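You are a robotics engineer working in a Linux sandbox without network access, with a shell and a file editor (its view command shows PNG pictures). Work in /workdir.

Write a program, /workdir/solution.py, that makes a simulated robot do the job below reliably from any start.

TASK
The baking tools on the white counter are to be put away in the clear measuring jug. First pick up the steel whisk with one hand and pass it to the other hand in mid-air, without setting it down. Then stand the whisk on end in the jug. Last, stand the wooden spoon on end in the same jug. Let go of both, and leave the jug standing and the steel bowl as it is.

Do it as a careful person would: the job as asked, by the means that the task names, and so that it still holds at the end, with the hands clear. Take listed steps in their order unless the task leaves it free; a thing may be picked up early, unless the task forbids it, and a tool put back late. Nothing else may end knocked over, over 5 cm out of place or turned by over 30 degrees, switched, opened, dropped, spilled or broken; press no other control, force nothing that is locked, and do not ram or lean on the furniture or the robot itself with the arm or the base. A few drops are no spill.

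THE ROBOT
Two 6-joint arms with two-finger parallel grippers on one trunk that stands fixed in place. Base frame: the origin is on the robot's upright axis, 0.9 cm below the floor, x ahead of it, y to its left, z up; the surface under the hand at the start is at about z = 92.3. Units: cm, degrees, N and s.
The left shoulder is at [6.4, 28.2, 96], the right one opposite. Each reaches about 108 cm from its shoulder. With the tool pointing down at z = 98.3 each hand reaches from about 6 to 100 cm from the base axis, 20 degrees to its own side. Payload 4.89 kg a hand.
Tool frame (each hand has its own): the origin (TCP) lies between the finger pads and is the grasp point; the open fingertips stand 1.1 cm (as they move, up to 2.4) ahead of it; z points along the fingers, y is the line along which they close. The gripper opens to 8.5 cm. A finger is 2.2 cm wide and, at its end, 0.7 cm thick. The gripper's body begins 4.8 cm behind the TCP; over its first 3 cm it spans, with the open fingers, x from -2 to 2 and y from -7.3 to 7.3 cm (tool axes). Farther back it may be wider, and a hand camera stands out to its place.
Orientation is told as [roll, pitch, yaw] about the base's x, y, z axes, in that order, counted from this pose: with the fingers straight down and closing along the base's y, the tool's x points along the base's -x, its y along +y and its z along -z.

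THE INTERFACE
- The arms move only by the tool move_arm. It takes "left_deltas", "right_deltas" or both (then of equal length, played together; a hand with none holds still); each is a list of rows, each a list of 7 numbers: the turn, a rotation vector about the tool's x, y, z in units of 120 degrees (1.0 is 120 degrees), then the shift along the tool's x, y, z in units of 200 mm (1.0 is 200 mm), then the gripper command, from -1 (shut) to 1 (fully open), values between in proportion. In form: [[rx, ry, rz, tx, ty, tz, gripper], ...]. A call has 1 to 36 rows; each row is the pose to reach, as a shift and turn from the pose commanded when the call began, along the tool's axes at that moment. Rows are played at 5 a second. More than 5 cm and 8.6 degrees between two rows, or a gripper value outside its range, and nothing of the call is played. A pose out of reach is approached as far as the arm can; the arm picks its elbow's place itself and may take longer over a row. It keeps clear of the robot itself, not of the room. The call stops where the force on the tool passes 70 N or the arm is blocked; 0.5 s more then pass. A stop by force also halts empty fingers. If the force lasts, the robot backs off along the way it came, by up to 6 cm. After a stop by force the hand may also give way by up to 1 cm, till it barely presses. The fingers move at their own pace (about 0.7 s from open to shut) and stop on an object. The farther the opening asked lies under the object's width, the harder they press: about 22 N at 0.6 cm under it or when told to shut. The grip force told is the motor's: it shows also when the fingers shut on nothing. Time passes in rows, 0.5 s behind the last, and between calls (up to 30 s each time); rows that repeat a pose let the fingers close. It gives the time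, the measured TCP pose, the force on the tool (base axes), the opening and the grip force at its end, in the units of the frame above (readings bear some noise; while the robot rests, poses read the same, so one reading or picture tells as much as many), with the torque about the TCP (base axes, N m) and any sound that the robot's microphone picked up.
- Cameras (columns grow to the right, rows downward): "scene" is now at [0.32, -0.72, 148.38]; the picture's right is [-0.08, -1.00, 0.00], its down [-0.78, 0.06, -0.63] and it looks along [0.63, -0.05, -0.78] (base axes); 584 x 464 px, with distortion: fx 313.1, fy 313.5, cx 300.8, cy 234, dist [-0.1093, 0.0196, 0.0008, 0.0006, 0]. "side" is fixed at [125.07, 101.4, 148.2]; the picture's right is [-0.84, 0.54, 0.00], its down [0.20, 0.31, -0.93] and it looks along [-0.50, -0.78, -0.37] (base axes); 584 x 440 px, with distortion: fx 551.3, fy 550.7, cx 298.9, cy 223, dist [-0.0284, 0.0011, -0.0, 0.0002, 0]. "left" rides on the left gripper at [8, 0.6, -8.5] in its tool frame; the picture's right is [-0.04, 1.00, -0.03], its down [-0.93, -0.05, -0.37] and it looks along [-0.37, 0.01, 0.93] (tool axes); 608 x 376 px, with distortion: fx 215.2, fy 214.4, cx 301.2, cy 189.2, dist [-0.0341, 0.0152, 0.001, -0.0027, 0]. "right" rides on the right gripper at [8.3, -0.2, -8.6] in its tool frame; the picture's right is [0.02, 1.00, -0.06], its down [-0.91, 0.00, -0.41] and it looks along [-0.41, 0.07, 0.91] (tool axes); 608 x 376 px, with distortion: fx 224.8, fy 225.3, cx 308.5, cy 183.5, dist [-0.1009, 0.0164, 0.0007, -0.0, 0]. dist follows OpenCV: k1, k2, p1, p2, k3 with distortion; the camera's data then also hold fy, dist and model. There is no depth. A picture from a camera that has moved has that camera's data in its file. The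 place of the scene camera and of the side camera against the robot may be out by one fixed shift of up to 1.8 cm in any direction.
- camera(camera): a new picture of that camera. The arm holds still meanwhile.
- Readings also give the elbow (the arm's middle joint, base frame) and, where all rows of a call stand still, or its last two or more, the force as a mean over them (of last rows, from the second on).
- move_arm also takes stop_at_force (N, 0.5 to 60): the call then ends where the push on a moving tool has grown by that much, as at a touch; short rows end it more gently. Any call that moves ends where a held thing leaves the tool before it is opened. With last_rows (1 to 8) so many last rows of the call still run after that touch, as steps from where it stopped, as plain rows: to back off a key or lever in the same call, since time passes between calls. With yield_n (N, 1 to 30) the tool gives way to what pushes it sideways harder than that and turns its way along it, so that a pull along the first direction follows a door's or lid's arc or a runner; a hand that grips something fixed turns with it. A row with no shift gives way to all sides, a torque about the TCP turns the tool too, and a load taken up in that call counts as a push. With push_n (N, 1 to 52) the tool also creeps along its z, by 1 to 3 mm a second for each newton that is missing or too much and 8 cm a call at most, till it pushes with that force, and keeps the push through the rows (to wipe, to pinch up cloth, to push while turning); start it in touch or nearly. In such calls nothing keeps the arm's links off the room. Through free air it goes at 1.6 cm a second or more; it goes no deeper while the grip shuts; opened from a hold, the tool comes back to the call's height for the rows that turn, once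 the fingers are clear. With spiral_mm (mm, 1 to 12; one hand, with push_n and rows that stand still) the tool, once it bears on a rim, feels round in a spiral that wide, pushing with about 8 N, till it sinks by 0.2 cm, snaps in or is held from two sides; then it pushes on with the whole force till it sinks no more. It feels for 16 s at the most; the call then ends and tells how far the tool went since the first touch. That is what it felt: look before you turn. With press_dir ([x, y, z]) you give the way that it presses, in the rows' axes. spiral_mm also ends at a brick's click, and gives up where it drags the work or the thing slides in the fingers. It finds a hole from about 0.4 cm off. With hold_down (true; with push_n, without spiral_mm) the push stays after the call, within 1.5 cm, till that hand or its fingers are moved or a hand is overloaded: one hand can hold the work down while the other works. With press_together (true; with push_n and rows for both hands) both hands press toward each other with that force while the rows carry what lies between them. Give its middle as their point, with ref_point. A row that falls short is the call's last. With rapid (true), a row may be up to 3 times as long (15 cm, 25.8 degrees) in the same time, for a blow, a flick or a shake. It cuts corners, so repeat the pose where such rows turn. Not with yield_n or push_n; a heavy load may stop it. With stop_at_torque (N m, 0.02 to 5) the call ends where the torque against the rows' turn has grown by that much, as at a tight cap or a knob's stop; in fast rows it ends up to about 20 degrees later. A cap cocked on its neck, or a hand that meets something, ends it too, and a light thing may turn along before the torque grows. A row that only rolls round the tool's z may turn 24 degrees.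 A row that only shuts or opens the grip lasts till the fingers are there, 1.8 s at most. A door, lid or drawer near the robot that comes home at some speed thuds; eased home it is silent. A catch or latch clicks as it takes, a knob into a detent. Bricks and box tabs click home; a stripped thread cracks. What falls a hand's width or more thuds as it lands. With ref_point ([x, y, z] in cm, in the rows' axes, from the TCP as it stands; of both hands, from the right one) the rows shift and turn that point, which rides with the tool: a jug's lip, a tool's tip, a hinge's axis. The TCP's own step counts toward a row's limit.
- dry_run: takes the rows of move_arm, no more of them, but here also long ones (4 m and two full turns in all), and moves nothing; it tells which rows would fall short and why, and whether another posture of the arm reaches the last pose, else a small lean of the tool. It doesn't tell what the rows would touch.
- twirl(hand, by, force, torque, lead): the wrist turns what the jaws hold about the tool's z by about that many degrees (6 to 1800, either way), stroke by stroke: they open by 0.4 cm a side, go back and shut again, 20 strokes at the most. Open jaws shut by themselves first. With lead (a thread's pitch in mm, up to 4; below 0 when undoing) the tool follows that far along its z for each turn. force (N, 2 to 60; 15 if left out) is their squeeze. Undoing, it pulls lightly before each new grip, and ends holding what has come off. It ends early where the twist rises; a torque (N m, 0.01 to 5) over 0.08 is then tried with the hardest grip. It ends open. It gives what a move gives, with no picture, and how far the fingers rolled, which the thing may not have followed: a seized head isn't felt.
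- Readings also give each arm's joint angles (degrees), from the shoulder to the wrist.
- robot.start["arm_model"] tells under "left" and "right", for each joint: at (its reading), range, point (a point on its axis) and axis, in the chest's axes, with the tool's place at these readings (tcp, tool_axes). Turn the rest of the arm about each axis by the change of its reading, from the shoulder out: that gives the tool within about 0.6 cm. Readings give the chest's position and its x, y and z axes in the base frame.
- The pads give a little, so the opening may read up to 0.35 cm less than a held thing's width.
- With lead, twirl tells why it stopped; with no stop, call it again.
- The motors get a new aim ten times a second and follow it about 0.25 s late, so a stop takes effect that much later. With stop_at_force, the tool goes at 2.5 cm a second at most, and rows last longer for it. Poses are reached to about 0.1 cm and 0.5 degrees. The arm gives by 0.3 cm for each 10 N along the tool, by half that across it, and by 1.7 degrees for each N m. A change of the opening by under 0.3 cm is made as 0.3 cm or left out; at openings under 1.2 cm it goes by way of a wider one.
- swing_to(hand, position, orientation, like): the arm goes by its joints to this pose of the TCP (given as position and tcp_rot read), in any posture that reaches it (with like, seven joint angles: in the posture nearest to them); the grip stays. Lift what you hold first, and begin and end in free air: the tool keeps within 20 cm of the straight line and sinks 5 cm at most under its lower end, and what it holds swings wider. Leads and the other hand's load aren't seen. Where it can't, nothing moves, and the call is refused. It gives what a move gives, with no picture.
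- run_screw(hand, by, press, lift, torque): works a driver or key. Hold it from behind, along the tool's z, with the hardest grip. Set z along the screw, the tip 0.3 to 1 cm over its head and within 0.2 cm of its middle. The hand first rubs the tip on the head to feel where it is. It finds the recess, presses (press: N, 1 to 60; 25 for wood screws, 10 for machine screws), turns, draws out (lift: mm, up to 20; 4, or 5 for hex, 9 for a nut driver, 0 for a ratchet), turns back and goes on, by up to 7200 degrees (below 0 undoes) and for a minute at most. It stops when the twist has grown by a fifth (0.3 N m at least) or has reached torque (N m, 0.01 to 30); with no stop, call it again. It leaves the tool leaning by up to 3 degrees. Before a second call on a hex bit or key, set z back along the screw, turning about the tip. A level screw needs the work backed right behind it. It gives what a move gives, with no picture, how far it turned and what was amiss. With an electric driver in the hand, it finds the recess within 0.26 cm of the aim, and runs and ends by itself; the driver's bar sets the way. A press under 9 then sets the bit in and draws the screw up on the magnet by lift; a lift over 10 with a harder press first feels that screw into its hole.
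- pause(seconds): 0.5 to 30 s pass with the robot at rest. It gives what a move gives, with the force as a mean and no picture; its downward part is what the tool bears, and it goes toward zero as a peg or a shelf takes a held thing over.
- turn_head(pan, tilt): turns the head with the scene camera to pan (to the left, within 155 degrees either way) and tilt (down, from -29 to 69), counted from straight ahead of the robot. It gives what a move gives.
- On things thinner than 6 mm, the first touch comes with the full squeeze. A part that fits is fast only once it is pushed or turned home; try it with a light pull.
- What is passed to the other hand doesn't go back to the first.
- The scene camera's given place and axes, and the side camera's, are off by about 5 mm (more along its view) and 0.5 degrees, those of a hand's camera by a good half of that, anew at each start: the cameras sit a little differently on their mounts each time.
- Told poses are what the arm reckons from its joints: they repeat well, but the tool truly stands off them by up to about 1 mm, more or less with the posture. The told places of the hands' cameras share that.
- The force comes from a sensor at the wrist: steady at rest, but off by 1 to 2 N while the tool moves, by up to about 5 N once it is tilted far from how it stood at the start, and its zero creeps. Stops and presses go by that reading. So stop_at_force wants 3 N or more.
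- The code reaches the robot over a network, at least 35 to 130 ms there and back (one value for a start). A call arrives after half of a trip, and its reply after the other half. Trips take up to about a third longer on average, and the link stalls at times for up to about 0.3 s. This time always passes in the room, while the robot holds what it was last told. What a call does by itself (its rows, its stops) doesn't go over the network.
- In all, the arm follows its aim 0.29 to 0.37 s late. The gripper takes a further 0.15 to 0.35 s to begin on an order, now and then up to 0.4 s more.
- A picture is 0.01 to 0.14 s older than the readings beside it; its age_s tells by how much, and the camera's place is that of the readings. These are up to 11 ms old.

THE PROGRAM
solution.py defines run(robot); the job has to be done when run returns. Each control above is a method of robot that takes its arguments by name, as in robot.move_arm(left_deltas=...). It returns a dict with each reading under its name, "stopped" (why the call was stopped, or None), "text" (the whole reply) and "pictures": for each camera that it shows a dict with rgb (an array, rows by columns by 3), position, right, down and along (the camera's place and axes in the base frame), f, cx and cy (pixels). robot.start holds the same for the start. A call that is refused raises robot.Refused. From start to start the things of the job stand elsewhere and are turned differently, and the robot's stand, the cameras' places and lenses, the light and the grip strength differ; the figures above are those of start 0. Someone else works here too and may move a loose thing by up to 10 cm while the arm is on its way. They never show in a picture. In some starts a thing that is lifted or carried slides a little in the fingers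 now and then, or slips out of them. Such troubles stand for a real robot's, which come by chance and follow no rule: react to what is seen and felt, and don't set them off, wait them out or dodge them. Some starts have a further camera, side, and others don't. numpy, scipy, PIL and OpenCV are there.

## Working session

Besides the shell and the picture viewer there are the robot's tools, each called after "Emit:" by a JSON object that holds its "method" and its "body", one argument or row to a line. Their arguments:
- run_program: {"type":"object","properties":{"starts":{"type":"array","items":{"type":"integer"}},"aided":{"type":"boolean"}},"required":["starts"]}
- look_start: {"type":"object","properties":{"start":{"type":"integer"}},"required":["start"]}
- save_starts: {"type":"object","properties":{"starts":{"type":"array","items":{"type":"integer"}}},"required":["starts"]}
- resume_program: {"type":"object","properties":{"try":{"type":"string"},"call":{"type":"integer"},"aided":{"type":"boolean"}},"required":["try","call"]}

Start 0 reads:
time_s: 0.0
left_position: [55.17, 29.87, 115.88]
left_tcp_rot: [0.0, -0.1, 0.0]
left_ft_force: [0.0, 0.0, 0.0]
left_moment: [0.0, 0.0, 0.0]
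left_grip_width: 8.51
left_grasp_force: 0.0
left_joint angles: [-1.5, -0.5, 0.0, 88.2, 87.8, 90.0, -1.5]
left_elbow: [5.72, 41.3, 138.49]
right_position: [44.97, -15.31, 121.69]
right_tcp_rot: [0.0, -0.1, -0.1]
right_ft_force: [0.0, 0.0, 0.0]
right_moment: [0.0, 0.0, 0.0]
right_grip_width: 8.51
right_grasp_force: 0.1
right_joint angles: [17.9, -4.3, 0.0, 83.3, 79.0, 90.0, 18.1]
right_elbow: [2.7, -42.31, 138.39]
chest position: [0.0, 0.01, 96.01]
chest axes: [[1.0, 0.0, 0.0], [0.0, 1.0, 0.0], [0.0, 0.0, 1.0]]
head pan, tilt: [-4.6, 51.1]
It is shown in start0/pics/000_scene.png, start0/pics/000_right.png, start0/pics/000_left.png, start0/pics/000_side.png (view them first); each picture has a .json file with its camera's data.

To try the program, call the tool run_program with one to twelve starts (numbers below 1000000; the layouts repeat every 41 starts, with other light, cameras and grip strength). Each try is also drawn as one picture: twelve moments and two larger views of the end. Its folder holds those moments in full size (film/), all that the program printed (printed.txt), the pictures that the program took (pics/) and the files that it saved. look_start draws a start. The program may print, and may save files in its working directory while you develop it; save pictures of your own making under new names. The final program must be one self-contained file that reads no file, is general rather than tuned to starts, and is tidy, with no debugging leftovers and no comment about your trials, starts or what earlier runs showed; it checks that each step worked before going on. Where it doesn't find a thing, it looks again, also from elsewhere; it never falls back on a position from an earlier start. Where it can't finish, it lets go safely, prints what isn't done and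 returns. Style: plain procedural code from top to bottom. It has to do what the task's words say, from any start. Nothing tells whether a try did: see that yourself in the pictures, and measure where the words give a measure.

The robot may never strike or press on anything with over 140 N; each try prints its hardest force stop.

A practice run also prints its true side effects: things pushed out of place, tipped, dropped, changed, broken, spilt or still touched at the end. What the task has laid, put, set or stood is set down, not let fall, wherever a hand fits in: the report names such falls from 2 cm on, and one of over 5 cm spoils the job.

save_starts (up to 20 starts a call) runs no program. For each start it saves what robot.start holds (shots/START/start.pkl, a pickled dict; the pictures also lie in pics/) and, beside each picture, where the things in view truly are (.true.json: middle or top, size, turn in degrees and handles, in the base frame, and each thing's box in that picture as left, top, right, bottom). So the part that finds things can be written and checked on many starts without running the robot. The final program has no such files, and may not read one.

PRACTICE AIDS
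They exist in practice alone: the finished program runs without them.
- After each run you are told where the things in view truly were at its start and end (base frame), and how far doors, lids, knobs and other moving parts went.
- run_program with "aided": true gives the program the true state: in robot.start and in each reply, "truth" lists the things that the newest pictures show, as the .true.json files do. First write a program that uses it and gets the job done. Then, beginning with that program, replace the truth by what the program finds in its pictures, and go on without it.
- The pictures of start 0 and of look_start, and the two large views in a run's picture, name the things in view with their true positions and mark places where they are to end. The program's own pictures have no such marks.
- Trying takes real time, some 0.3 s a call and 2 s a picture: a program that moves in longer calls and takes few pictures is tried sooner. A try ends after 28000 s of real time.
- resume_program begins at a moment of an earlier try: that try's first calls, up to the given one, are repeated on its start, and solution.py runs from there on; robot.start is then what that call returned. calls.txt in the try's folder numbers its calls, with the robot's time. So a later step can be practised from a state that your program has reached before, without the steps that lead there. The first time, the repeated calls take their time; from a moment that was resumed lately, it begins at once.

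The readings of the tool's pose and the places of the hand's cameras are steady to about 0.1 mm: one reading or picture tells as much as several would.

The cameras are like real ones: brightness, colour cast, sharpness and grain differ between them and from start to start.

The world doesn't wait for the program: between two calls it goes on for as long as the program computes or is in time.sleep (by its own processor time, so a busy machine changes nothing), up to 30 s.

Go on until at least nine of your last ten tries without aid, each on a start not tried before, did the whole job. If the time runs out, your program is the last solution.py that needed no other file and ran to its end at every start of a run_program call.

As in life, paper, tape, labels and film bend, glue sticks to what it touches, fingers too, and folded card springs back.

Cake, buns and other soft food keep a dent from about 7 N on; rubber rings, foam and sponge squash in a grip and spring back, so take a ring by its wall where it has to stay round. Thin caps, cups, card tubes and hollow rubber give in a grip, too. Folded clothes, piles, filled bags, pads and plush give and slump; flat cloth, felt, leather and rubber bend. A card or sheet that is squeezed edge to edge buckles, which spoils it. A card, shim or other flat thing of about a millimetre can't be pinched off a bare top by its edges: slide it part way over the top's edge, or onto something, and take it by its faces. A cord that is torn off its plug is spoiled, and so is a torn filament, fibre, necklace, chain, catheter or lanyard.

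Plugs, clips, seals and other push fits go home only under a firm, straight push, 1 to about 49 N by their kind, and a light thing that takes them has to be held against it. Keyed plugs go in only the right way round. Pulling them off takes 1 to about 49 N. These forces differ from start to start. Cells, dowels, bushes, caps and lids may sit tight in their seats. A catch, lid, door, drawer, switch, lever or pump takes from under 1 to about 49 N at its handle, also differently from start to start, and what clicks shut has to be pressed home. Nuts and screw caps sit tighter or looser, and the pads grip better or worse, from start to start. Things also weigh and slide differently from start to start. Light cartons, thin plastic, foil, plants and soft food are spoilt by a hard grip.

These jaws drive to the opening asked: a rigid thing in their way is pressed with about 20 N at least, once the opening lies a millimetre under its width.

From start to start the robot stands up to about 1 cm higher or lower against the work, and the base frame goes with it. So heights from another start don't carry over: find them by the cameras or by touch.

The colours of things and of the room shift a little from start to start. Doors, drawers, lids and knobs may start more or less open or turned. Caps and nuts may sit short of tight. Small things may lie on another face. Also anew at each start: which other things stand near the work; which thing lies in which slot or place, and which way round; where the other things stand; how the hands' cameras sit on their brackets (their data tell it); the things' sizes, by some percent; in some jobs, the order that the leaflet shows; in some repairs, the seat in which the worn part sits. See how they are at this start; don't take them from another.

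```bash
cd /workdir; ls -laR . | head -50; for f in start0/pics/*.json; do echo $f; cat $f; echo; done; nproc; python3 -c "import sys,numpy,scipy,cv2; print(sys.version, numpy.__version__, scipy.__version__, cv2.__version__)"; pip list 2>/dev/null
```

```text
.:
total 16
drwxr-xr-x  4 agent agent 4096 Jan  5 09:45 .
drwxr-xr-x 22 root  root  4096 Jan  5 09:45 ..
drwxr-xr-x  2 agent agent 4096 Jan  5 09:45 pics
drwxr-xr-x  3 agent agent 4096 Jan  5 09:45 start0

./pics:
total 8
drwxr-xr-x 2 agent agent 4096 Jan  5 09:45 .
drwxr-xr-x 4 agent agent 4096 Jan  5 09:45 ..

./start0:
total 12
drwxr-xr-x 3 agent agent 4096 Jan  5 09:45 .
drwxr-xr-x 4 agent agent 4096 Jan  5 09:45 ..
drwxr-xr-x 2 agent agent 4096 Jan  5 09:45 pics

./start0/pics:
total 1432
drwxr-xr-x 2 agent agent   4096 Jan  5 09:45 .
drwxr-xr-x 3 agent agent   4096 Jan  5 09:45 ..
-rw-r--r-- 1 agent agent    274 Jan  1  1970 000_left.json
-rw-r--r-- 1 agent agent 339354 Jan  1  1970 000_left.png
-rw-r--r-- 1 agent agent    272 Jan  1  1970 000_right.json
-rw-r--r-- 1 agent agent 345020 Jan  1  1970 000_right.png
-rw-r--r-- 1 agent agent    273 Jan  1  1970 000_scene.json
-rw-r--r-- 1 agent agent 404413 Jan  1  1970 000_scene.png
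-rw-r--r-- 1 agent agent    271 Jan  1  1970 000_side.json
-rw-r--r-- 1 agent agent 346530 Jan  1  1970 000_side.png
start0/pics/000_left.json
{"position": [47.17, 30.38, 124.32], "right": [0.0441, 0.9985, 0.0329], "down": [0.9265, -0.0532, 0.3724], "along": [0.3736, 0.0141, -0.9275], "f": 215.2, "cx": 301.2, "cy": 189.2, "fy": 214.4, "dist": [-0.0341, 0.0152, 0.001, -0.0027, 0], "model": "radial", "age_s": 0.042}
start0/pics/000_right.json
{"position": [36.52, -15.43, 130.39], "right": [-0.0221, 0.9978, 0.0617], "down": [0.9103, -0.0053, 0.414], "along": [0.4133, 0.0653, -0.9082], "f": 224.8, "cx": 308.5, "cy": 183.5, "fy": 225.3, "dist": [-0.1009, 0.0164, 0.0007, -0.0, 0], "model": "radial", "age_s": 0.04}
start0/pics/000_scene.json
{"position": [0.32, -0.72, 148.38], "right": [-0.0796, -0.9968, 0.0], "down": [-0.7763, 0.062, -0.6273], "along": [0.6253, -0.0499, -0.7788], "f": 313.1, "cx": 300.8, "cy": 234.0, "fy": 313.5, "dist": [-0.1093, 0.0196, 0.0008, 0.0006, 0], "model": "radial", "age_s": 0.054}
start0/pics/000_side.json
{"position": [125.07, 101.4, 148.2], "right": [-0.8416, 0.5401, 0.0], "down": [0.1999, 0.3115, -0.929], "along": [-0.5018, -0.7818, -0.3701], "f": 551.3, "cx": 298.9, "cy": 223.0, "fy": 550.7, "dist": [-0.0284, 0.0011, -0.0, 0.0002, 0], "model": "radial", "age_s": 0.058}
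2
3.13.15 (main, Aug  5 2026, 12:25:43) [GCC 15.3.0] 2.3.5 1.16.1 4.12.0
```

View /workdir/start0/pics/000_scene.png

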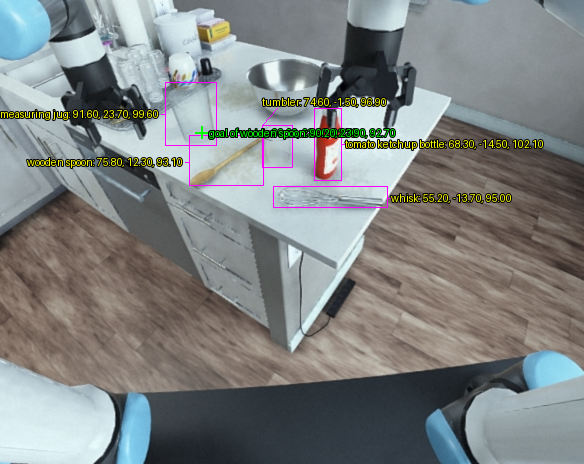

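View /workdir/start0/pics/000_right.png

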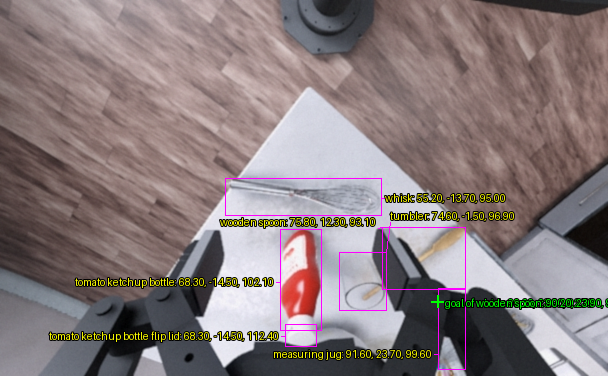

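View /workdir/start0/pics/000_left.png

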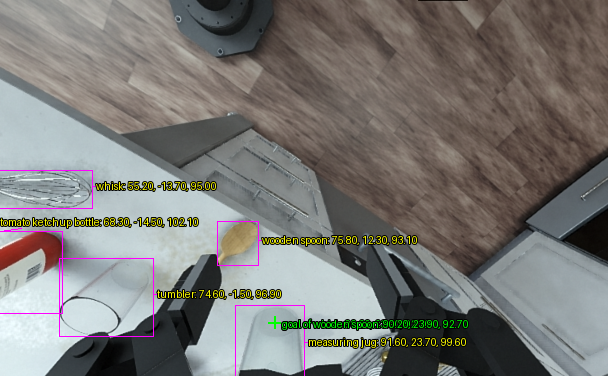

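View /workdir/start0/pics/000_side.png

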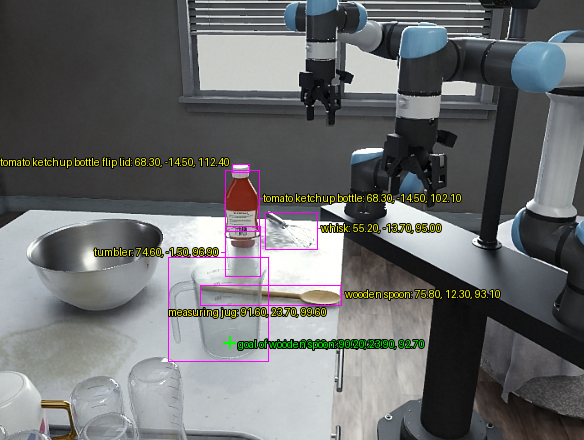

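Emit:
{"method": "save_starts", "body": {
  "starts": [0,1,2,3,4,5,6,7,8,9,10,11,12,13,14,15,16,17,18,19]
}}

```text
shots/0: start.pkl, pics/000_scene.true.json, pics/000_right.true.json, pics/000_left.true.json, pics/000_side.true.json
shots/1: start.pkl, pics/000_scene.true.json, pics/000_right.true.json, pics/000_left.true.json, pics/000_side.true.json
shots/2: start.pkl, pics/000_scene.true.json, pics/000_right.true.json, pics/000_left.true.json, pics/000_side.true.json
shots/3: start.pkl, pics/000_scene.true.json, pics/000_right.true.json, pics/000_left.true.json, pics/000_side.true.json
shots/4: start.pkl, pics/000_scene.true.json, pics/000_right.true.json, pics/000_left.true.json, pics/000_side.true.json
shots/5: start.pkl, pics/000_scene.true.json, pics/000_right.true.json, pics/000_left.true.json, pics/000_side.true.json
shots/6: start.pkl, pics/000_scene.true.json, pics/000_right.true.json, pics/000_left.true.json, pics/000_side.true.json
shots/7: start.pkl, pics/000_scene.true.json, pics/000_right.true.json, pics/000_left.true.json, pics/000_side.true.json
shots/8: start.pkl, pics/000_scene.true.json, pics/000_right.true.json, pics/000_left.true.json, pics/000_side.true.json
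shots/9: start.pkl, pics/000_scene.true.json, pics/000_right.true.json, pics/000_left.true.json, pics/000_side.true.json
shots/10: start.pkl, pics/000_scene.true.json, pics/000_right.true.json, pics/000_left.true.json, pics/000_side.true.json
shots/11: start.pkl, pics/000_scene.true.json, pics/000_right.true.json, pics/000_left.true.json, pics/000_side.true.json
shots/12: start.pkl, pics/000_scene.true.json, pics/000_right.true.json, pics/000_left.true.json, pics/000_side.true.json
shots/13: start.pkl, pics/000_scene.true.json, pics/000_right.true.json, pics/000_left.true.json, pics/000_side.true.json
shots/14: start.pkl, pics/000_scene.true.json, pics/000_right.true.json, pics/000_left.true.json, pics/000_side.true.json
shots/15: start.pkl, pics/000_scene.true.json, pics/000_right.true.json, pics/000_left.true.json, pics/000_side.true.json
shots/16: start.pkl, pics/000_scene.true.json, pics/000_right.true.json, pics/000_left.true.json, pics/000_side.true.json
shots/17: start.pkl, pics/000_scene.true.json, pics/000_right.true.json, pics/000_left.true.json, pics/000_side.true.json
shots/18: start.pkl, pics/000_scene.true.json, pics/000_right.true.json, pics/000_left.true.json, pics/000_side.true.json
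shots/19: start.pkl, pics/000_scene.true.json, pics/000_right.true.json, pics/000_left.true.json, pics/000_side.true.json
```

```bash
cd /workdir; ls -R shots | head -40; cat shots/0/pics/*scene*.true.json
```

```text
shots:
0
1
10
11
12
13
14
15
16
17
18
19
2
3
4
5
6
7
8
9

shots/0:
pics
start.pkl

shots/0/pics:
000_left.json
000_left.png
000_left.true.json
000_right.json
000_right.png
000_right.true.json
000_scene.json
000_scene.png
000_scene.true.json
000_side.json
000_side.png
000_side.true.json

{"time_s": 0.0, "things": [{"name": "whisk", "centre": [55.2, -13.7, 95.0], "size": [28.9, 5.6, 5.3], "yaw": 83.0, "tilt": 0, "foot_top_z": [92.3, 97.6], "handles": [[54.5, -21.7, 93.7]], "box": [273, 186, 387, 207]}, {"name": "jug", "top": [90.2, 23.9, 92.7], "size": [7.2, 7.2], "yaw": -9.0}, {"name": "wooden spoon", "centre": [75.8, 12.3, 93.1], "size": [29.9, 4.8, 1.6], "yaw": 137.0, "tilt": 0, "foot_top_z": [92.3, 93.9], "handles": [[80.2, 8.3, 93.0]], "box": [189, 135, 263, 185]}, {"name": "tomato ketchup bottle flip lid", "centre": [68.3, -14.5, 112.4], "handles": [[67.1, -16.3, 112.0]], "moves": "turns", "axis": [-0.84, 0.55, 0.0], "pivot": [69.4, -12.8, 112.0], "now": -0.0, "shut_open": [0.0, 150.0]}, {"name": "tomato ketchup bottle", "centre": [68.3, -14.5, 102.1], "size": [8.2, 5.2, 19.5], "yaw": -33.0, "tilt": 0, "foot_top_z": [92.3, 111.9], "box": [314, 108, 341, 180]}, {"name": "measuring jug", "centre": [91.6, 23.7, 99.6], "size": [17.3, 12.0, 14.5], "yaw": -9.0, "tilt": 0, "foot_top_z": [92.3, 106.8], "handles": [[99.6, 22.5, 100.3]], "box": [165, 82, 216, 145]}, {"name": "tumbler", "centre": [74.6, -1.5, 96.9], "size": [8.0, 7.8, 9.2], "yaw": 32.0, "tilt": 0, "foot_top_z": [92.3, 101.5], "box": [262, 125, 292, 167]}]}
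```

Emit:
{"method": "save_starts", "body": {
  "starts": [20,21,22,23,24,25,26,27,28,29,30,31,32,33,34,35,36,37,38,39]
}}

```text
shots/20: start.pkl, pics/000_scene.true.json, pics/000_right.true.json, pics/000_left.true.json, pics/000_side.true.json
shots/21: start.pkl, pics/000_scene.true.json, pics/000_right.true.json, pics/000_left.true.json, pics/000_side.true.json
shots/22: start.pkl, pics/000_scene.true.json, pics/000_right.true.json, pics/000_left.true.json, pics/000_side.true.json
shots/23: start.pkl, pics/000_scene.true.json, pics/000_right.true.json, pics/000_left.true.json, pics/000_side.true.json
shots/24: start.pkl, pics/000_scene.true.json, pics/000_right.true.json, pics/000_left.true.json, pics/000_side.true.json
shots/25: start.pkl, pics/000_scene.true.json, pics/000_right.true.json, pics/000_left.true.json, pics/000_side.true.json
shots/26: start.pkl, pics/000_scene.true.json, pics/000_right.true.json, pics/000_left.true.json, pics/000_side.true.json
shots/27: start.pkl, pics/000_scene.true.json, pics/000_right.true.json, pics/000_left.true.json, pics/000_side.true.json
shots/28: start.pkl, pics/000_scene.true.json, pics/000_right.true.json, pics/000_left.true.json, pics/000_side.true.json
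shots/29: start.pkl, pics/000_scene.true.json, pics/000_right.true.json, pics/000_left.true.json, pics/000_side.true.json
shots/30: start.pkl, pics/000_scene.true.json, pics/000_right.true.json, pics/000_left.true.json, pics/000_side.true.json
shots/31: start.pkl, pics/000_scene.true.json, pics/000_right.true.json, pics/000_left.true.json, pics/000_side.true.json
shots/32: start.pkl, pics/000_scene.true.json, pics/000_right.true.json, pics/000_left.true.json, pics/000_side.true.json
shots/33: start.pkl, pics/000_scene.true.json, pics/000_right.true.json, pics/000_left.true.json, pics/000_side.true.json
shots/34: start.pkl, pics/000_scene.true.json, pics/000_right.true.json, pics/000_left.true.json, pics/000_side.true.json
shots/35: start.pkl, pics/000_scene.true.json, pics/000_right.true.json, pics/000_left.true.json, pics/000_side.true.json
shots/36: start.pkl, pics/000_scene.true.json, pics/000_right.true.json, pics/000_left.true.json, pics/000_side.true.json
shots/37: start.pkl, pics/000_scene.true.json, pics/000_right.true.json, pics/000_left.true.json, pics/000_side.true.json
shots/38: start.pkl, pics/000_scene.true.json, pics/000_right.true.json, pics/000_left.true.json, pics/000_side.true.json
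shots/39: start.pkl, pics/000_scene.true.json, pics/000_right.true.json, pics/000_left.true.json, pics/000_side.true.json
```

```bash
cd /workdir; cat > /tmp/summ.py <<'E'
import json,glob,pickle,sys,os
for s in sorted(int(x) for x in os.listdir('shots')):
    st=pickle.load(open(f'shots/{s}/start.pkl','rb'))
    T={}
    for f in glob.glob(f'shots/{s}/pics/*.true.json'):
        for t in json.load(open(f))['things']: T[t['name']]=t
    print(s,list(st['pictures']),st['left_position'],st['right_position'],st['head pan, tilt'],st['chest position'])
    for n,t in T.items():
        if 'size' in t: print('     ',n,t.get('centre',t.get('top')),t['size'],t['yaw'],t.get('tilt'),t.get('foot_top_z'),t.get('handles'))
E
python3 /tmp/summ.py | head -190; python3 - <<'E'
import pickle
st=pickle.load(open('/workdir/shots/0/start.pkl','rb'))
for k,v in st.items():
    if k!='pictures': print(k,repr(v))
print({k:(v if k!='rgb' else v.shape) for k,v in st['pictures']['scene'].items()})
E
```

```text
0 ['scene', 'right', 'left', 'side'] [55.17, 29.87, 115.88] [44.97, -15.31, 121.69] [-4.6, 51.1] [0.0, 0.01, 96.01]
      whisk [55.2, -13.7, 95.0] [28.9, 5.6, 5.3] 83.0 0 [92.3, 97.6] [[54.5, -21.7, 93.7]]
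      jug [90.2, 23.9, 92.7] [7.2, 7.2] -9.0 None None None
      wooden spoon [75.8, 12.3, 93.1] [29.9, 4.8, 1.6] 137.0 0 [92.3, 93.9] [[80.2, 8.3, 93.0]]
      tomato ketchup bottle [68.3, -14.5, 102.1] [8.2, 5.2, 19.5] -33.0 0 [92.3, 111.9] None
      measuring jug [91.6, 23.7, 99.6] [17.3, 12.0, 14.5] -9.0 0 [92.3, 106.8] [[99.6, 22.5, 100.3]]
      tumbler [74.6, -1.5, 96.9] [8.0, 7.8, 9.2] 32.0 0 [92.3, 101.5] None
1 ['scene', 'right', 'left', 'side'] [46.46, 9.56, 118.49] [41.48, -23.03, 126.28] [-2.6, 47.9] [0.01, -0.01, 95.98]
      whisk [55.7, -11.1, 95.0] [28.9, 5.6, 5.3] 43.0 0 [92.3, 97.7] [[50.0, -16.7, 93.8]]
      jug [103.5, 7.8, 92.7] [7.2, 7.2] 130.0 None None None
      wooden spoon [77.7, -20.2, 93.1] [29.9, 4.8, 1.6] 19.0 0 [92.3, 93.9] [[72.1, -22.1, 93.0]]
      snowflake ornament [80.9, 4.6, 99.9] [12.3, 3.0, 15.2] 104.0 0 [92.3, 107.5] None
2 ['scene', 'right', 'left', 'side'] [43.18, 19.65, 124.72] [51.99, -20.95, 119.61] [-0.6, 31.8] [0.01, -0.01, 96.0]
      whisk [81.4, -1.1, 94.2] [28.9, 5.6, 5.3] 31.0 0 [91.5, 96.9] [[74.6, -5.4, 92.9]]
      jug [96.3, 18.6, 91.9] [7.2, 7.2] 49.0 None None None
      wooden spoon [103.0, -6.5, 92.3] [29.9, 4.8, 1.6] 91.0 0 [91.5, 93.1] [[103.1, -12.5, 92.2]]
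      candy-striped tree ornament [70.7, 12.9, 100.3] [7.3, 7.3, 17.5] 169.0 0 [91.5, 109.1] None
3 ['scene', 'right', 'left', 'side'] [50.27, 24.83, 123.84] [37.1, -11.33, 124.76] [14.5, 39.8] [-0.01, 0.0, 95.99]
      whisk [64.4, 5.2, 95.1] [28.9, 5.6, 5.3] -169.0 0 [92.4, 97.7] [[72.2, 6.9, 93.8]]
      jug [98.0, 28.1, 92.8] [7.2, 7.2] 141.0 None None None
      wooden spoon [87.4, -1.3, 93.2] [29.9, 4.8, 1.6] -109.0 0 [92.4, 94.0] [[89.4, 4.3, 93.0]]
      dish soap [76.1, 27.1, 103.6] [7.8, 5.0, 22.5] 139.0 0 [92.4, 114.9] None
4 ['scene', 'right', 'left', 'side'] [52.47, 19.73, 117.85] [51.11, -22.99, 116.94] [-0.8, 42.7] [0.02, -0.01, 95.99]
      whisk [64.3, -28.6, 93.3] [28.9, 5.6, 5.3] 148.0 0 [90.6, 96.0] [[71.2, -32.7, 92.0]]
      jug [73.5, 13.3, 91.0] [7.2, 7.2] -57.0 None None None
      wooden spoon [96.4, -2.1, 91.4] [29.9, 4.8, 1.6] 47.0 0 [90.6, 92.2] [[92.3, -6.4, 91.3]]
      measuring jug [74.3, 12.1, 97.9] [17.3, 12.0, 14.5] -57.0 0 [90.6, 105.1] [[78.7, 5.4, 98.6]]
      small gingerbread ornament [67.1, -5.0, 97.5] [9.2, 4.0, 13.8] 160.0 0 [90.6, 104.4] None
      tumbler [73.7, -19.7, 95.2] [8.0, 7.8, 9.2] 172.0 0 [90.6, 99.8] None
5 ['scene', 'right', 'left', 'side'] [44.49, 16.38, 120.79] [42.03, -21.96, 127.99] [0.2, 44.4] [-0.02, 0.01, 96.02]
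      whisk [60.3, -3.8, 94.9] [28.9, 5.6, 5.3] -3.0 0 [92.3, 97.6] [[52.3, -3.7, 93.7]]
      jug [82.0, 24.1, 92.7] [7.2, 7.2] -66.0 None None None
      wooden spoon [86.4, -22.0, 93.0] [29.9, 4.8, 1.6] 47.0 0 [92.3, 93.8] [[82.3, -26.4, 92.9]]
      measuring jug [82.6, 22.8, 99.5] [17.3, 12.0, 14.5] -66.0 0 [92.3, 106.8] [[85.9, 15.5, 100.2]]
6 ['scene', 'right', 'left', 'side'] [50.04, 25.26, 123.63] [49.91, -25.52, 124.12] [-1.7, 41.4] [0.03, 0.0, 95.99]
      whisk [56.9, -16.9, 95.0] [28.9, 5.6, 5.3] 124.0 0 [92.3, 97.7] [[61.6, -23.4, 93.7]]
      jug [83.6, 23.0, 92.7] [7.2, 7.2] 112.0 None None None
      wooden spoon [83.4, -0.4, 93.1] [29.9, 4.8, 1.6] 40.0 0 [92.3, 93.9] [[78.8, -4.2, 93.0]]
      lid [77.7, -35.4, 102.4] [4.2, 4.2, 1.9] -113.0 0 [101.5, 103.4] None
      tumbler [66.9, 7.0, 96.9] [8.0, 7.8, 9.2] -136.0 0 [92.3, 101.5] None
      spice jar [77.7, -35.4, 97.7] [4.6, 4.6, 10.7] -113.0 0 [92.3, 103.0] None
      measuring jug [83.1, 24.4, 99.6] [17.3, 12.0, 14.5] 112.0 0 [92.3, 106.8] [[80.1, 31.8, 100.3]]
7 ['scene', 'right', 'left', 'side'] [44.68, 15.85, 120.46] [41.42, -23.09, 126.48] [-8.6, 53.4] [0.01, -0.0, 95.99]
      whisk [57.1, -2.5, 93.7] [28.9, 5.6, 5.3] 81.0 0 [91.0, 96.4] [[56.1, -10.4, 92.5]]
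      jug [77.9, 16.1, 91.4] [7.2, 7.2] 3.0 None None None
      wooden spoon [59.8, -28.9, 91.8] [29.9, 4.8, 1.6] -165.0 0 [91.0, 92.6] [[65.6, -27.4, 91.7]]
      measuring jug [79.4, 16.2, 98.3] [17.3, 12.0, 14.5] 3.0 0 [91.0, 105.5] [[87.4, 16.6, 99.0]]
      can of soup [73.4, -2.8, 96.5] [7.5, 7.5, 11.0] -114.0 0 [91.0, 102.0] None
      tumbler [62.3, -45.4, 95.6] [8.0, 7.8, 9.2] -21.0 0 [91.0, 100.2] None
8 ['scene', 'right', 'left', 'side'] [50.41, 24.56, 120.67] [52.61, -19.39, 119.26] [-2.3, 45.4] [-0.01, -0.0, 95.99]
      whisk [57.6, -19.2, 94.5] [28.9, 5.6, 5.3] -70.0 0 [91.9, 97.2] [[54.7, -11.8, 93.3]]
      jug [97.8, 26.6, 92.3] [7.2, 7.2] 128.0 None None None
      wooden spoon [76.1, 0.7, 92.7] [29.9, 4.8, 1.6] -176.0 0 [91.9, 93.4] [[82.1, 1.0, 92.5]]
      snowflake ornament [66.7, 17.3, 100.0] [13.1, 3.2, 16.2] 155.0 0 [91.9, 108.1] None
      tumbler [77.0, -11.1, 96.5] [8.0, 7.8, 9.2] 136.0 0 [91.9, 101.1] None
9 ['scene', 'right', 'left', 'side'] [35.71, 15.22, 126.86] [43.47, -18.84, 124.87] [0.1, 40.3] [-0.0, 0.01, 96.0]
      whisk [58.9, 5.2, 94.9] [28.9, 5.6, 5.3] -141.0 0 [92.2, 97.5] [[65.0, 10.3, 93.6]]
      jug [90.5, 14.3, 92.6] [7.2, 7.2] 64.0 None None None
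      wooden spoon [62.4, -6.3, 93.0] [29.9, 4.8, 1.6] -137.0 0 [92.2, 93.8] [[66.8, -2.2, 92.9]]
      lid [60.7, -30.4, 102.1] [4.1, 4.1, 1.9] -67.0 0 [101.2, 103.0] None
      spice jar [60.7, -30.4, 97.4] [4.5, 4.5, 10.5] -67.0 0 [92.2, 102.7] None
10 ['scene', 'right', 'left', 'side'] [44.44, 16.53, 124.73] [47.93, -29.12, 118.4] [2.5, 47.6] [0.01, 0.01, 96.0]
      whisk [50.1, -12.8, 93.9] [28.9, 5.6, 5.3] -137.0 0 [91.3, 96.6] [[55.8, -7.2, 92.7]]
      jug [86.2, 6.5, 91.7] [7.2, 7.2] 36.0 None None None
      wooden spoon [72.4, -20.4, 92.0] [29.9, 4.8, 1.6] 31.0 0 [91.3, 92.8] [[67.3, -23.4, 91.9]]
      tomato ketchup bottle [75.3, -43.6, 101.0] [8.2, 5.2, 19.5] 176.0 0 [91.3, 110.8] None
11 ['scene', 'right', 'left', 'side'] [52.25, 20.3, 119.46] [52.68, -19.27, 117.48] [-13.0, 35.4] [-0.0, -0.01, 96.01]
      whisk [53.5, -21.9, 94.4] [28.9, 5.6, 5.3] 97.0 0 [91.8, 97.1] [[54.7, -29.8, 93.2]]
      jug [98.3, 17.5, 92.2] [7.2, 7.2] 42.0 None None None
      wooden spoon [76.7, 0.1, 92.6] [29.9, 4.8, 1.6] 151.0 0 [91.8, 93.3] [[81.9, -2.7, 92.4]]
      tomato ketchup bottle [70.0, -19.0, 101.5] [8.2, 5.2, 19.5] -169.0 0 [91.8, 111.3] None
      can of kidney beans [72.1, -40.5, 97.3] [7.5, 7.5, 11.0] 65.0 0 [91.8, 102.8] None
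      power strip plug [51.3, -12.2, 77.4] [2.6, 2.4, 2.8] -50.0 90 [76.2, 78.6] None
12 ['scene', 'right', 'left', 'side'] [50.5, 24.22, 118.58] [53.48, -16.82, 116.83] [-6.1, 51.3] [-0.01, -0.01, 96.01]
      whisk [74.2, 6.2, 94.4] [28.9, 5.6, 5.3] -16.0 0 [91.7, 97.1] [[66.4, 8.2, 93.2]]
      jug [90.0, 29.2, 92.1] [7.2, 7.2] 7.0 None None None
      wooden spoon [85.6, -10.4, 92.5] [29.9, 4.8, 1.6] 36.0 0 [91.7, 93.3] [[80.7, -13.9, 92.4]]
      dish soap [82.0, -29.7, 103.0] [7.8, 5.0, 22.5] 61.0 0 [91.7, 114.2] None
13 ['scene', 'right', 'left', 'side'] [52.21, 20.42, 118.26] [36.68, -12.52, 125.34] [6.5, 37.3] [0.0, -0.0, 96.0]
      whisk [53.3, -2.8, 94.5] [28.9, 5.6, 5.3] 38.0 0 [91.8, 97.2] [[47.1, -7.8, 93.3]]
      jug [82.9, 13.2, 92.2] [7.2, 7.2] 136.0 None None None
      wooden spoon [79.0, -12.3, 92.6] [29.9, 4.8, 1.6] -129.0 0 [91.8, 93.4] [[82.8, -7.7, 92.5]]
      measuring jug [81.8, 14.3, 99.1] [17.3, 12.0, 14.5] 136.0 0 [91.8, 106.3] [[76.0, 19.8, 99.8]]
14 ['scene', 'right', 'left', 'side'] [37.3, 10.68, 124.57] [48.56, -28.08, 123.17] [-15.0, 44.6] [0.01, 0.01, 96.0]
      whisk [54.2, -27.5, 93.3] [28.9, 5.6, 5.3] 135.0 0 [90.7, 96.0] [[60.0, -33.0, 92.1]]
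      jug [94.0, 9.7, 91.1] [7.2, 7.2] -16.0 None None None
      wooden spoon [61.6, -23.1, 91.5] [29.9, 4.8, 1.6] 133.0 0 [90.7, 92.2] [[65.6, -27.5, 91.3]]
15 ['scene', 'right', 'left', 'side'] [58.41, 20.81, 115.68] [52.43, -19.96, 115.35] [-4.9, 47.2] [0.01, -0.0, 96.01]
      whisk [64.5, 4.0, 93.7] [28.9, 5.6, 5.3] -145.0 0 [91.0, 96.4] [[71.0, 8.8, 92.5]]
      jug [96.2, 8.3, 91.4] [7.2, 7.2] -68.0 None None None
      wooden spoon [81.8, -15.3, 91.8] [29.9, 4.8, 1.6] -143.0 0 [91.0, 92.6] [[86.6, -11.8, 91.7]]
      gingerbread ornament [59.2, -32.7, 98.5] [9.9, 3.8, 14.8] 139.0 0 [91.0, 105.9] None
      snowflake ornament [83.0, -45.2, 99.6] [13.8, 3.4, 17.0] -179.0 0 [91.0, 108.1] None
      measuring jug [96.8, 6.9, 98.3] [17.3, 12.0, 14.5] -68.0 0 [91.0, 105.5] [[99.8, -0.5, 99.0]]
16 ['scene', 'right', 'left', 'side'] [52.76, 18.86, 116.01] [57.66, -27.56, 113.83] [2.3, 33.2] [0.0, 0.0, 96.01]
      whisk [91.5, -23.7, 93.1] [28.9, 5.6, 5.3] 40.0 0 [90.5, 95.8] [[85.5, -29.0, 91.9]]
      jug [79.9, 26.2, 90.9] [7.2, 7.2] 90.0 None None None
      wooden spoon [96.4, 4.2, 91.2] [29.9, 4.8, 1.6] -127.0 0 [90.5, 92.0] [[100.0, 8.9, 91.1]]
      pasta box [70.8, 9.3, 100.0] [12.2, 5.6, 19.0] 86.0 0 [90.5, 109.5] None
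      can of soup [72.7, -7.4, 96.0] [7.5, 7.5, 11.0] -131.0 0 [90.5, 101.5] None
      measuring jug [79.9, 27.6, 97.7] [17.3, 12.0, 14.5] 90.0 0 [90.5, 105.0] [[79.9, 35.7, 98.4]]
17 ['scene', 'right', 'left', 'side'] [45.51, 13.05, 118.9] [50.49, -24.32, 123.03] [5.9, 49.0] [0.01, 0.01, 96.01]
      whisk [55.4, -0.5, 95.0] [28.9, 5.6, 5.3] -145.0 0 [92.4, 97.7] [[61.8, 4.2, 93.8]]
      jug [92.6, 5.7, 92.8] [7.2, 7.2] 17.0 None None None
      wooden spoon [73.4, -19.4, 93.1] [29.9, 4.8, 1.6] 41.0 0 [92.4, 93.9] [[68.9, -23.2, 93.0]]
      cereal box [78.2, -49.8, 106.9] [19.2, 6.8, 29.0] 46.0 0 [92.4, 121.4] None
18 ['scene', 'right', 'left', 'side'] [54.43, 13.41, 115.98] [49.88, -25.52, 124.43] [1.3, 48.7] [0.01, 0.01, 95.99]
      whisk [62.7, -13.7, 93.5] [28.9, 5.6, 5.3] -100.0 0 [90.9, 96.2] [[63.9, -5.7, 92.3]]
      jug [87.3, 18.8, 91.3] [7.2, 7.2] -49.0 None None None
      wooden spoon [88.3, -27.5, 91.6] [29.9, 4.8, 1.6] -147.0 0 [90.9, 92.4] [[93.3, -24.3, 91.5]]
      measuring jug [88.2, 17.7, 98.1] [17.3, 12.0, 14.5] -49.0 0 [90.9, 105.4] [[93.4, 11.6, 98.8]]
19 ['scene', 'right', 'left', 'side'] [37.31, 10.67, 124.55] [47.37, -29.94, 124.72] [0.5, 48.0] [-0.01, -0.02, 96.01]
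      whisk [47.0, -15.5, 93.7] [28.9, 5.6, 5.3] -170.0 0 [91.1, 96.4] [[54.8, -13.8, 92.5]]
      jug [92.6, 12.2, 91.5] [7.2, 7.2] -176.0 None None None
      wooden spoon [87.9, -21.0, 91.9] [29.9, 4.8, 1.6] -179.0 0 [91.1, 92.6] [[93.8, -21.0, 91.7]]
      tumbler [77.7, -34.1, 95.7] [8.0, 7.8, 9.2] -139.0 0 [91.1, 100.3] None
20 ['scene', 'right', 'left', 'side'] [47.86, 29.18, 123.13] [44.21, -17.26, 121.84] [-9.2, 44.7] [0.0, 0.02, 96.0]
      whisk [72.1, -4.1, 94.7] [28.9, 5.6, 5.3] 51.0 0 [92.1, 97.4] [[67.3, -10.5, 93.5]]
      jug [94.0, 26.2, 92.5] [7.2, 7.2] -34.0 None None None
      wooden spoon [90.4, -3.8, 92.9] [29.9, 4.8, 1.6] -167.0 0 [92.1, 93.7] [[96.2, -2.5, 92.7]]
      lid [61.9, -31.4, 102.0] [6.1, 6.1, 1.4] 7.0 0 [101.3, 102.7] None
      strawberry jam jar [61.9, -31.4, 97.2] [7.2, 7.2, 10.3] 7.0 0 [92.1, 102.4] None
21 ['scene', 'right', 'left', 'side'] [45.73, 54.64, 123.79] [46.98, 6.46, 114.87] [40.8, 39.1] [-0.0, -0.01, 96.01]
      whisk [47.6, 35.0, 94.6] [28.9, 5.6, 5.3] -19.0 0 [92.0, 97.3] [[39.9, 37.3, 93.4]]
      jug [51.7, 87.0, 92.4] [7.2, 7.2] -131.0 None None None
      wooden spoon [43.5, 57.3, 92.8] [29.9, 4.8, 1.6] 154.0 0 [92.0, 93.5] [[48.8, 54.6, 92.6]]
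      mild mustard bottle [73.1, 53.0, 101.2] [6.2, 6.2, 18.5] -91.0 0 [92.0, 110.5] None
      measuring jug [50.8, 85.8, 99.2] [17.3, 12.0, 14.5] -131.0 0 [92.0, 106.5] [[45.5, 79.7, 99.9]]
22 ['scene', 'right', 'left', 'side'] [51.28, 22.56, 120.24] [53.99, -15.21, 117.02] [-3.3, 49.4] [0.01, 0.0, 95.99]
      whisk [56.5, -3.0, 93.4] [28.9, 5.6, 5.3] -151.0 0 [90.8, 96.1] [[63.4, 1.1, 92.2]]
      jug [88.4, 28.3, 91.2] [7.2, 7.2] 47.0 None None None
      wooden spoon [88.2, -9.0, 91.5] [29.9, 4.8, 1.6] 56.0 0 [90.8, 92.3] [[84.8, -13.9, 91.4]]
      can of soup [72.3, -9.5, 96.3] [7.5, 7.5, 11.0] -62.0 0 [90.8, 101.8] None
      bag of flour [71.4, -41.5, 100.3] [11.2, 7.5, 19.1] 90.0 0 [90.8, 109.8] None
      lid [85.5, 11.3, 101.1] [7.4, 7.3, 2.0] -71.0 0 [100.1, 102.1] None
      choc spread jar [85.5, 11.3, 96.3] [7.8, 7.8, 11.0] -71.0 0 [90.8, 101.8] None
      measuring jug [89.4, 29.4, 98.0] [17.3, 12.0, 14.5] 47.0 0 [90.8, 105.3] [[94.8, 35.3, 98.7]]
23 ['scene', 'right', 'left', 'side'] [45.94, 58.97, 118.62] [47.03, 5.99, 114.22] [21.7, 40.8] [-0.0, 0.0, 96.01]
      whisk [78.6, 39.6, 93.1] [28.9, 5.6, 5.3] -56.0 0 [90.4, 95.7] [[73.9, 46.1, 91.8]]
      jug [71.8, 76.4, 90.8] [7.2, 7.2] -19.0 None None None
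      wooden spoon [59.8, 60.0, 91.2] [29.9, 4.8, 1.6] -175.0 0 [90.4, 92.0] [[65.8, 60.5, 91.0]]
      gingerbread ornament [57.2, 35.4, 98.5] [10.8, 4.1, 16.2] -41.0 0 [90.4, 106.6] None
      measuring jug [73.2, 75.9, 97.7] [17.3, 12.0, 14.5] -19.0 0 [90.4, 104.9] [[80.8, 73.3, 98.4]]
24 ['scene', 'right', 'left', 'side'] [48.56, 28.01, 122.08] [53.28, -17.36, 117.89] [6.4, 50.4] [-0.0, -0.01, 96.02]
      whisk [44.5, -12.0, 95.0] [28.9, 5.6, 5.3] 136.0 0 [92.4, 97.7] [[50.4, -17.5, 93.8]]
      jug [86.0, 26.2, 92.8] [7.2, 7.2] -115.0 None None None
      wooden spoon [93.6, 7.7, 93.2] [29.9, 4.8, 1.6] 30.0 0 [92.4, 93.9] [[88.4, 4.8, 93.0]]
      power strip plug [49.2, -3.9, 78.0] [2.6, 2.4, 2.8] -41.0 90 [76.8, 79.2] None
      measuring jug [85.4, 24.9, 99.6] [17.3, 12.0, 14.5] -115.0 0 [92.4, 106.9] [[81.9, 17.7, 100.3]]
25 ['scene', 'right', 'left', 'side'] [52.09, 20.64, 115.97] [50.32, -24.68, 121.59] [-0.3, 48.8] [0.01, 0.0, 96.0]
      whisk [61.0, -27.0, 93.5] [28.9, 5.6, 5.3] 145.0 0 [90.8, 96.2] [[67.7, -31.4, 92.3]]
      jug [88.1, 19.3, 91.2] [7.2, 7.2] -114.0 None None None
      wooden spoon [71.3, 4.8, 91.6] [29.9, 4.8, 1.6] 146.0 0 [90.8, 92.4] [[76.2, 1.4, 91.5]]
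      measuring jug [87.5, 17.9, 98.1] [17.3, 12.0, 14.5] -114.0 0 [90.8, 105.3] [[84.2, 10.6, 98.8]]
26 ['scene', 'right', 'left', 'side'] [45.39, 13.73, 120.39] [51.27, -22.67, 121.66] [-5.1, 37.1] [0.0, -0.01, 96.01]
      whisk [59.6, -2.6, 93.9] [28.9, 5.6, 5.3] 59.0 0 [91.2, 96.5] [[55.6, -9.6, 92.6]]
      jug [90.8, 19.4, 91.6] [7.2, 7.2] 121.0 None None None
      wooden spoon [78.5, -16.9, 92.0] [29.9, 4.8, 1.6] -141.0 0 [91.2, 92.8] [[83.2, -13.3, 91.8]]
27 ['scene', 'right', 'left', 'side'] [45.73, 12.32, 118.02] [58.99, -26.59, 117.12] [1.9, 37.5] [0.0, 0.0, 95.99]
      whisk [64.8, -9.9, 93.5] [28.9, 5.6, 5.3] -41.0 0 [90.9, 96.2] [[58.7, -4.7, 92.3]]
      jug [77.2, 13.2, 91.3] [7.2, 7.2] -125.0 None None None
      wooden spoon [83.5, -23.7, 91.7] [29.9, 4.8, 1.6] 77.0 0 [90.9, 92.4] [[82.2, -29.5, 91.5]]
      measuring jug [76.4, 12.0, 98.1] [17.3, 12.0, 14.5] -125.0 0 [90.9, 105.4] [[71.8, 5.4, 98.8]]
28 ['scene', 'right', 'left', 'side'] [42.22, 21.75, 125.24] [36.25, -13.82, 125.95] [-8.7, 41.6] [-0.01, -0.01, 96.0]
      whisk [63.0, 1.0, 94.3] [28.9, 5.6, 5.3] -129.0 0 [91.6, 97.0] [[67.9, 7.3, 93.1]]
      jug [88.7, 26.5, 92.0] [7.2, 7.2] 22.0 None None None
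      wooden spoon [74.8, -8.1, 92.4] [29.9, 4.8, 1.6] -152.0 0 [91.6, 93.2] [[80.1, -5.3, 92.3]]
      lid [71.2, -29.7, 103.7] [7.2, 7.1, 1.7] 0.0 0 [102.9, 104.6] None
29 ['scene', 'right', 'left', 'side'] [46.32, 9.99, 121.51] [62.02, -47.19, 115.84] [-18.9, 41.3] [0.01, 0.01, 95.98]
      whisk [72.9, -41.6, 94.1] [28.9, 5.6, 5.3] -66.0 0 [91.5, 96.8] [[69.5, -34.4, 92.9]]
      jug [87.6, 16.7, 91.9] [7.2, 7.2] 119.0 None None None
      wooden spoon [89.1, -15.4, 92.3] [29.9, 4.8, 1.6] -53.0 0 [91.5, 93.0] [[85.6, -10.6, 92.1]]
      can of soup [75.2, -18.8, 97.0] [7.5, 7.5, 11.0] -45.0 0 [91.5, 102.5] None
30 ['scene', 'right', 'left', 'side'] [35.92, 14.61, 127.74] [37.39, -10.33, 124.99] [-4.2, 41.9] [-0.01, 0.01, 95.99]
      whisk [59.4, 2.5, 94.7] [28.9, 5.6, 5.3] 51.0 0 [92.1, 97.4] [[54.5, -3.8, 93.5]]
      jug [103.2, 15.8, 92.5] [7.2, 7.2] 49.0 None None None
      wooden spoon [73.3, -3.3, 92.8] [29.9, 4.8, 1.6] -120.0 0 [92.1, 93.6] [[76.3, 1.8, 92.7]]
31 ['scene', 'right', 'left', 'side'] [51.62, 21.88, 118.33] [51.73, -21.67, 118.81] [-9.5, 49.3] [0.0, -0.0, 95.99]
      whisk [68.6, -6.8, 93.5] [28.9, 5.6, 5.3] -92.0 0 [90.8, 96.1] [[68.8, 1.2, 92.2]]
      jug [98.5, 13.7, 91.2] [7.2, 7.2] 162.0 None None None
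      wooden spoon [82.3, -24.6, 91.6] [29.9, 4.8, 1.6] 25.0 0 [90.8, 92.4] [[76.9, -27.1, 91.5]]
32 ['scene', 'right', 'left', 'side'] [37.21, 11.02, 123.94] [48.49, -28.05, 117.17] [-12.6, 46.4] [0.0, -0.03, 96.0]
      whisk [59.2, -22.4, 93.8] [28.9, 5.6, 5.3] -140.0 0 [91.1, 96.4] [[65.2, -17.0, 92.5]]
      jug [87.7, 7.0, 91.5] [7.2, 7.2] 44.0 None None None
      wooden spoon [83.1, -33.2, 91.9] [29.9, 4.8, 1.6] 154.0 0 [91.1, 92.7] [[88.4, -35.9, 91.8]]
33 ['scene', 'right', 'left', 'side'] [52.6, 28.97, 121.03] [45.11, -14.65, 121.78] [-5.6, 41.4] [-0.02, -0.01, 95.99]
      whisk [50.7, -12.5, 93.8] [28.9, 5.6, 5.3] 74.0 0 [91.2, 96.5] [[48.7, -20.3, 92.6]]
      jug [104.8, 19.0, 91.6] [7.2, 7.2] -20.0 None None None
      wooden spoon [86.2, 1.8, 92.0] [29.9, 4.8, 1.6] 54.0 0 [91.2, 92.8] [[82.7, -3.0, 91.8]]
      tomato ketchup bottle [70.3, 10.2, 101.0] [8.2, 5.2, 19.5] 81.0 0 [91.2, 110.7] None
stopped None
text 'time_s: 0.0\nleft_position: [55.17, 29.87, 115.88]\nleft_tcp_rot: [0.0, -0.1, 0.0]\nleft_ft_force: [0.0, 0.0, 0.0]\nleft_moment: [0.0, 0.0, 0.0]\nleft_grip_width: 8.51\nleft_grasp_force: 0.0\nleft_joint angles: [-1.5, -0.5, 0.0, 88.2, 87.8, 90.0, -1.5]\nleft_elbow: [5.72, 41.3, 138.49]\nright_position: [44.97, -15.31, 121.69]\nright_tcp_rot: [0.0, -0.1, -0.1]\nright_ft_force: [0.0, 0.0, 0.0]\nright_moment: [0.0, 0.0, 0.0]\nright_grip_width: 8.51\nright_grasp_force: 0.1\nright_joint angles: [17.9, -4.3, 0.0, 83.3, 79.0, 90.0, 18.1]\nright_elbow: [2.7, -42.31, 138.39]\nchest position: [0.0, 0.01, 96.01]\nchest axes: [[1.0, 0.0, 0.0], [0.0, 1.0, 0.0], [0.0, 0.0, 1.0]]\nhead pan, tilt: [-4.6, 51.1]'
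time_s 0.0
left_position [55.17, 29.87, 115.88]
left_tcp_rot [0.0, -0.1, 0.0]
left_ft_force [0.0, 0.0, 0.0]
left_moment [0.0, 0.0, 0.0]
left_grip_width 8.51
left_grasp_force 0.0
left_joint angles [-1.5, -0.5, 0.0, 88.2, 87.8, 90.0, -1.5]
left_elbow [5.72, 41.3, 138.49]
right_position [44.97, -15.31, 121.69]
right_tcp_rot [0.0, -0.1, -0.1]
right_ft_force [0.0, 0.0, 0.0]
right_moment [0.0, 0.0, 0.0]
right_grip_width 8.51
right_grasp_force 0.1
right_joint angles [17.9, -4.3, 0.0, 83.3, 79.0, 90.0, 18.1]
right_elbow [2.7, -42.31, 138.39]
chest position [0.0, 0.01, 96.01]
chest axes [[1.0, 0.0, 0.0], [0.0, 1.0, 0.0], [0.0, 0.0, 1.0]]
head pan, tilt [-4.6, 51.1]
arm_model {'left': {'at': [-1.48, -0.48, 0.0, 88.18, 87.76, 89.99, -1.47], 'range': [[-170.0, 170.0], [-95.0, 112.0], [0.0, 0.0], [2.0, 164.0], [-66.0, 273.0], [-170.0, 170.0], [-175.0, 175.0]], 'point': [[6.0, 42.0, 0.0], [6.36, 28.2, 0.0], [6.36, 28.2, 0.0], [5.66, 41.29, 42.5], [44.82, 42.3, 44.08], [45.14, 29.61, 44.08], [55.15, 29.86, 34.09]], 'axis': [[0.0, 0.0, -1.0], [-0.0258, 0.9997, 0.0], [0.0, 0.0, 0.0], [-0.0258, 0.9997, 0.0], [0.0258, -0.9997, 0.0], [0.9997, 0.0258, 0.0012], [-0.0012, 0.0002, 1.0]], 'slides': [False, False, False, False, False, False, False], 'tcp': [55.17, 29.86, 19.88], 'tool_axes': [[-1.0, -0.0002, -0.0012], [-0.0002, 1.0, -0.0002], [0.0012, -0.0002, -1.0]]}, 'right': {'at': [17.93, -4.33, 0.0, 83.29, 79.02, 89.99, 18.05], 'range': [[-170.0, 170.0], [-95.0, 112.0], [0.0, 0.0], [2.0, 164.0], [-66.0, 273.0], [-170.0, 170.0], [-175.0, 175.0]], 'point': [[6.0, -42.0, 0.0], [1.75, -28.87, 0.0], [1.75, -28.87, 0.0], [2.73, -42.32, 42.38], [39.34, -30.48, 49.89], [35.43, -18.39, 49.89], [44.95, -15.31, 39.9]], 'axis': [[0.0, 0.0, 1.0], [-0.3079, 0.9514, 0.0], [0.0, 0.0, 0.0], [-0.3079, 0.9514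, 0.0], [0.3079, -0.9514, 0.0], [-0.9514, -0.3079, -0.001], [0.0009, 0.0006, -1.0]], 'slides': [False, False, False, False, False, False, False], 'tcp': [44.97, -15.3, 25.69], 'tool_axes': [[-1.0, 0.0021, -0.0009], [0.0021, 1.0, 0.0006], [0.0009, 0.0006, -1.0]]}}
{'position': array([  0.32,  -0.72, 148.38]), 'right': array([-0.0796, -0.9968,  0.    ]), 'down': array([-0.7763,  0.062 , -0.6273]), 'along': array([ 0.6253, -0.0499, -0.7788]), 'f': 313.1, 'cx': 300.8, 'cy': 234.0, 'fy': 313.5, 'dist': array([-0.1093,  0.0196,  0.0008,  0.0006,  0.    ]), 'model': 'radial', 'age_s': 0.054, 'rgb': (464, 584, 3)}
```

Emit:
{"method": "save_starts", "body": {
  "starts": [40]
}}

```text
shots/40: start.pkl, pics/000_scene.true.json, pics/000_right.true.json, pics/000_left.true.json, pics/000_side.true.json
```

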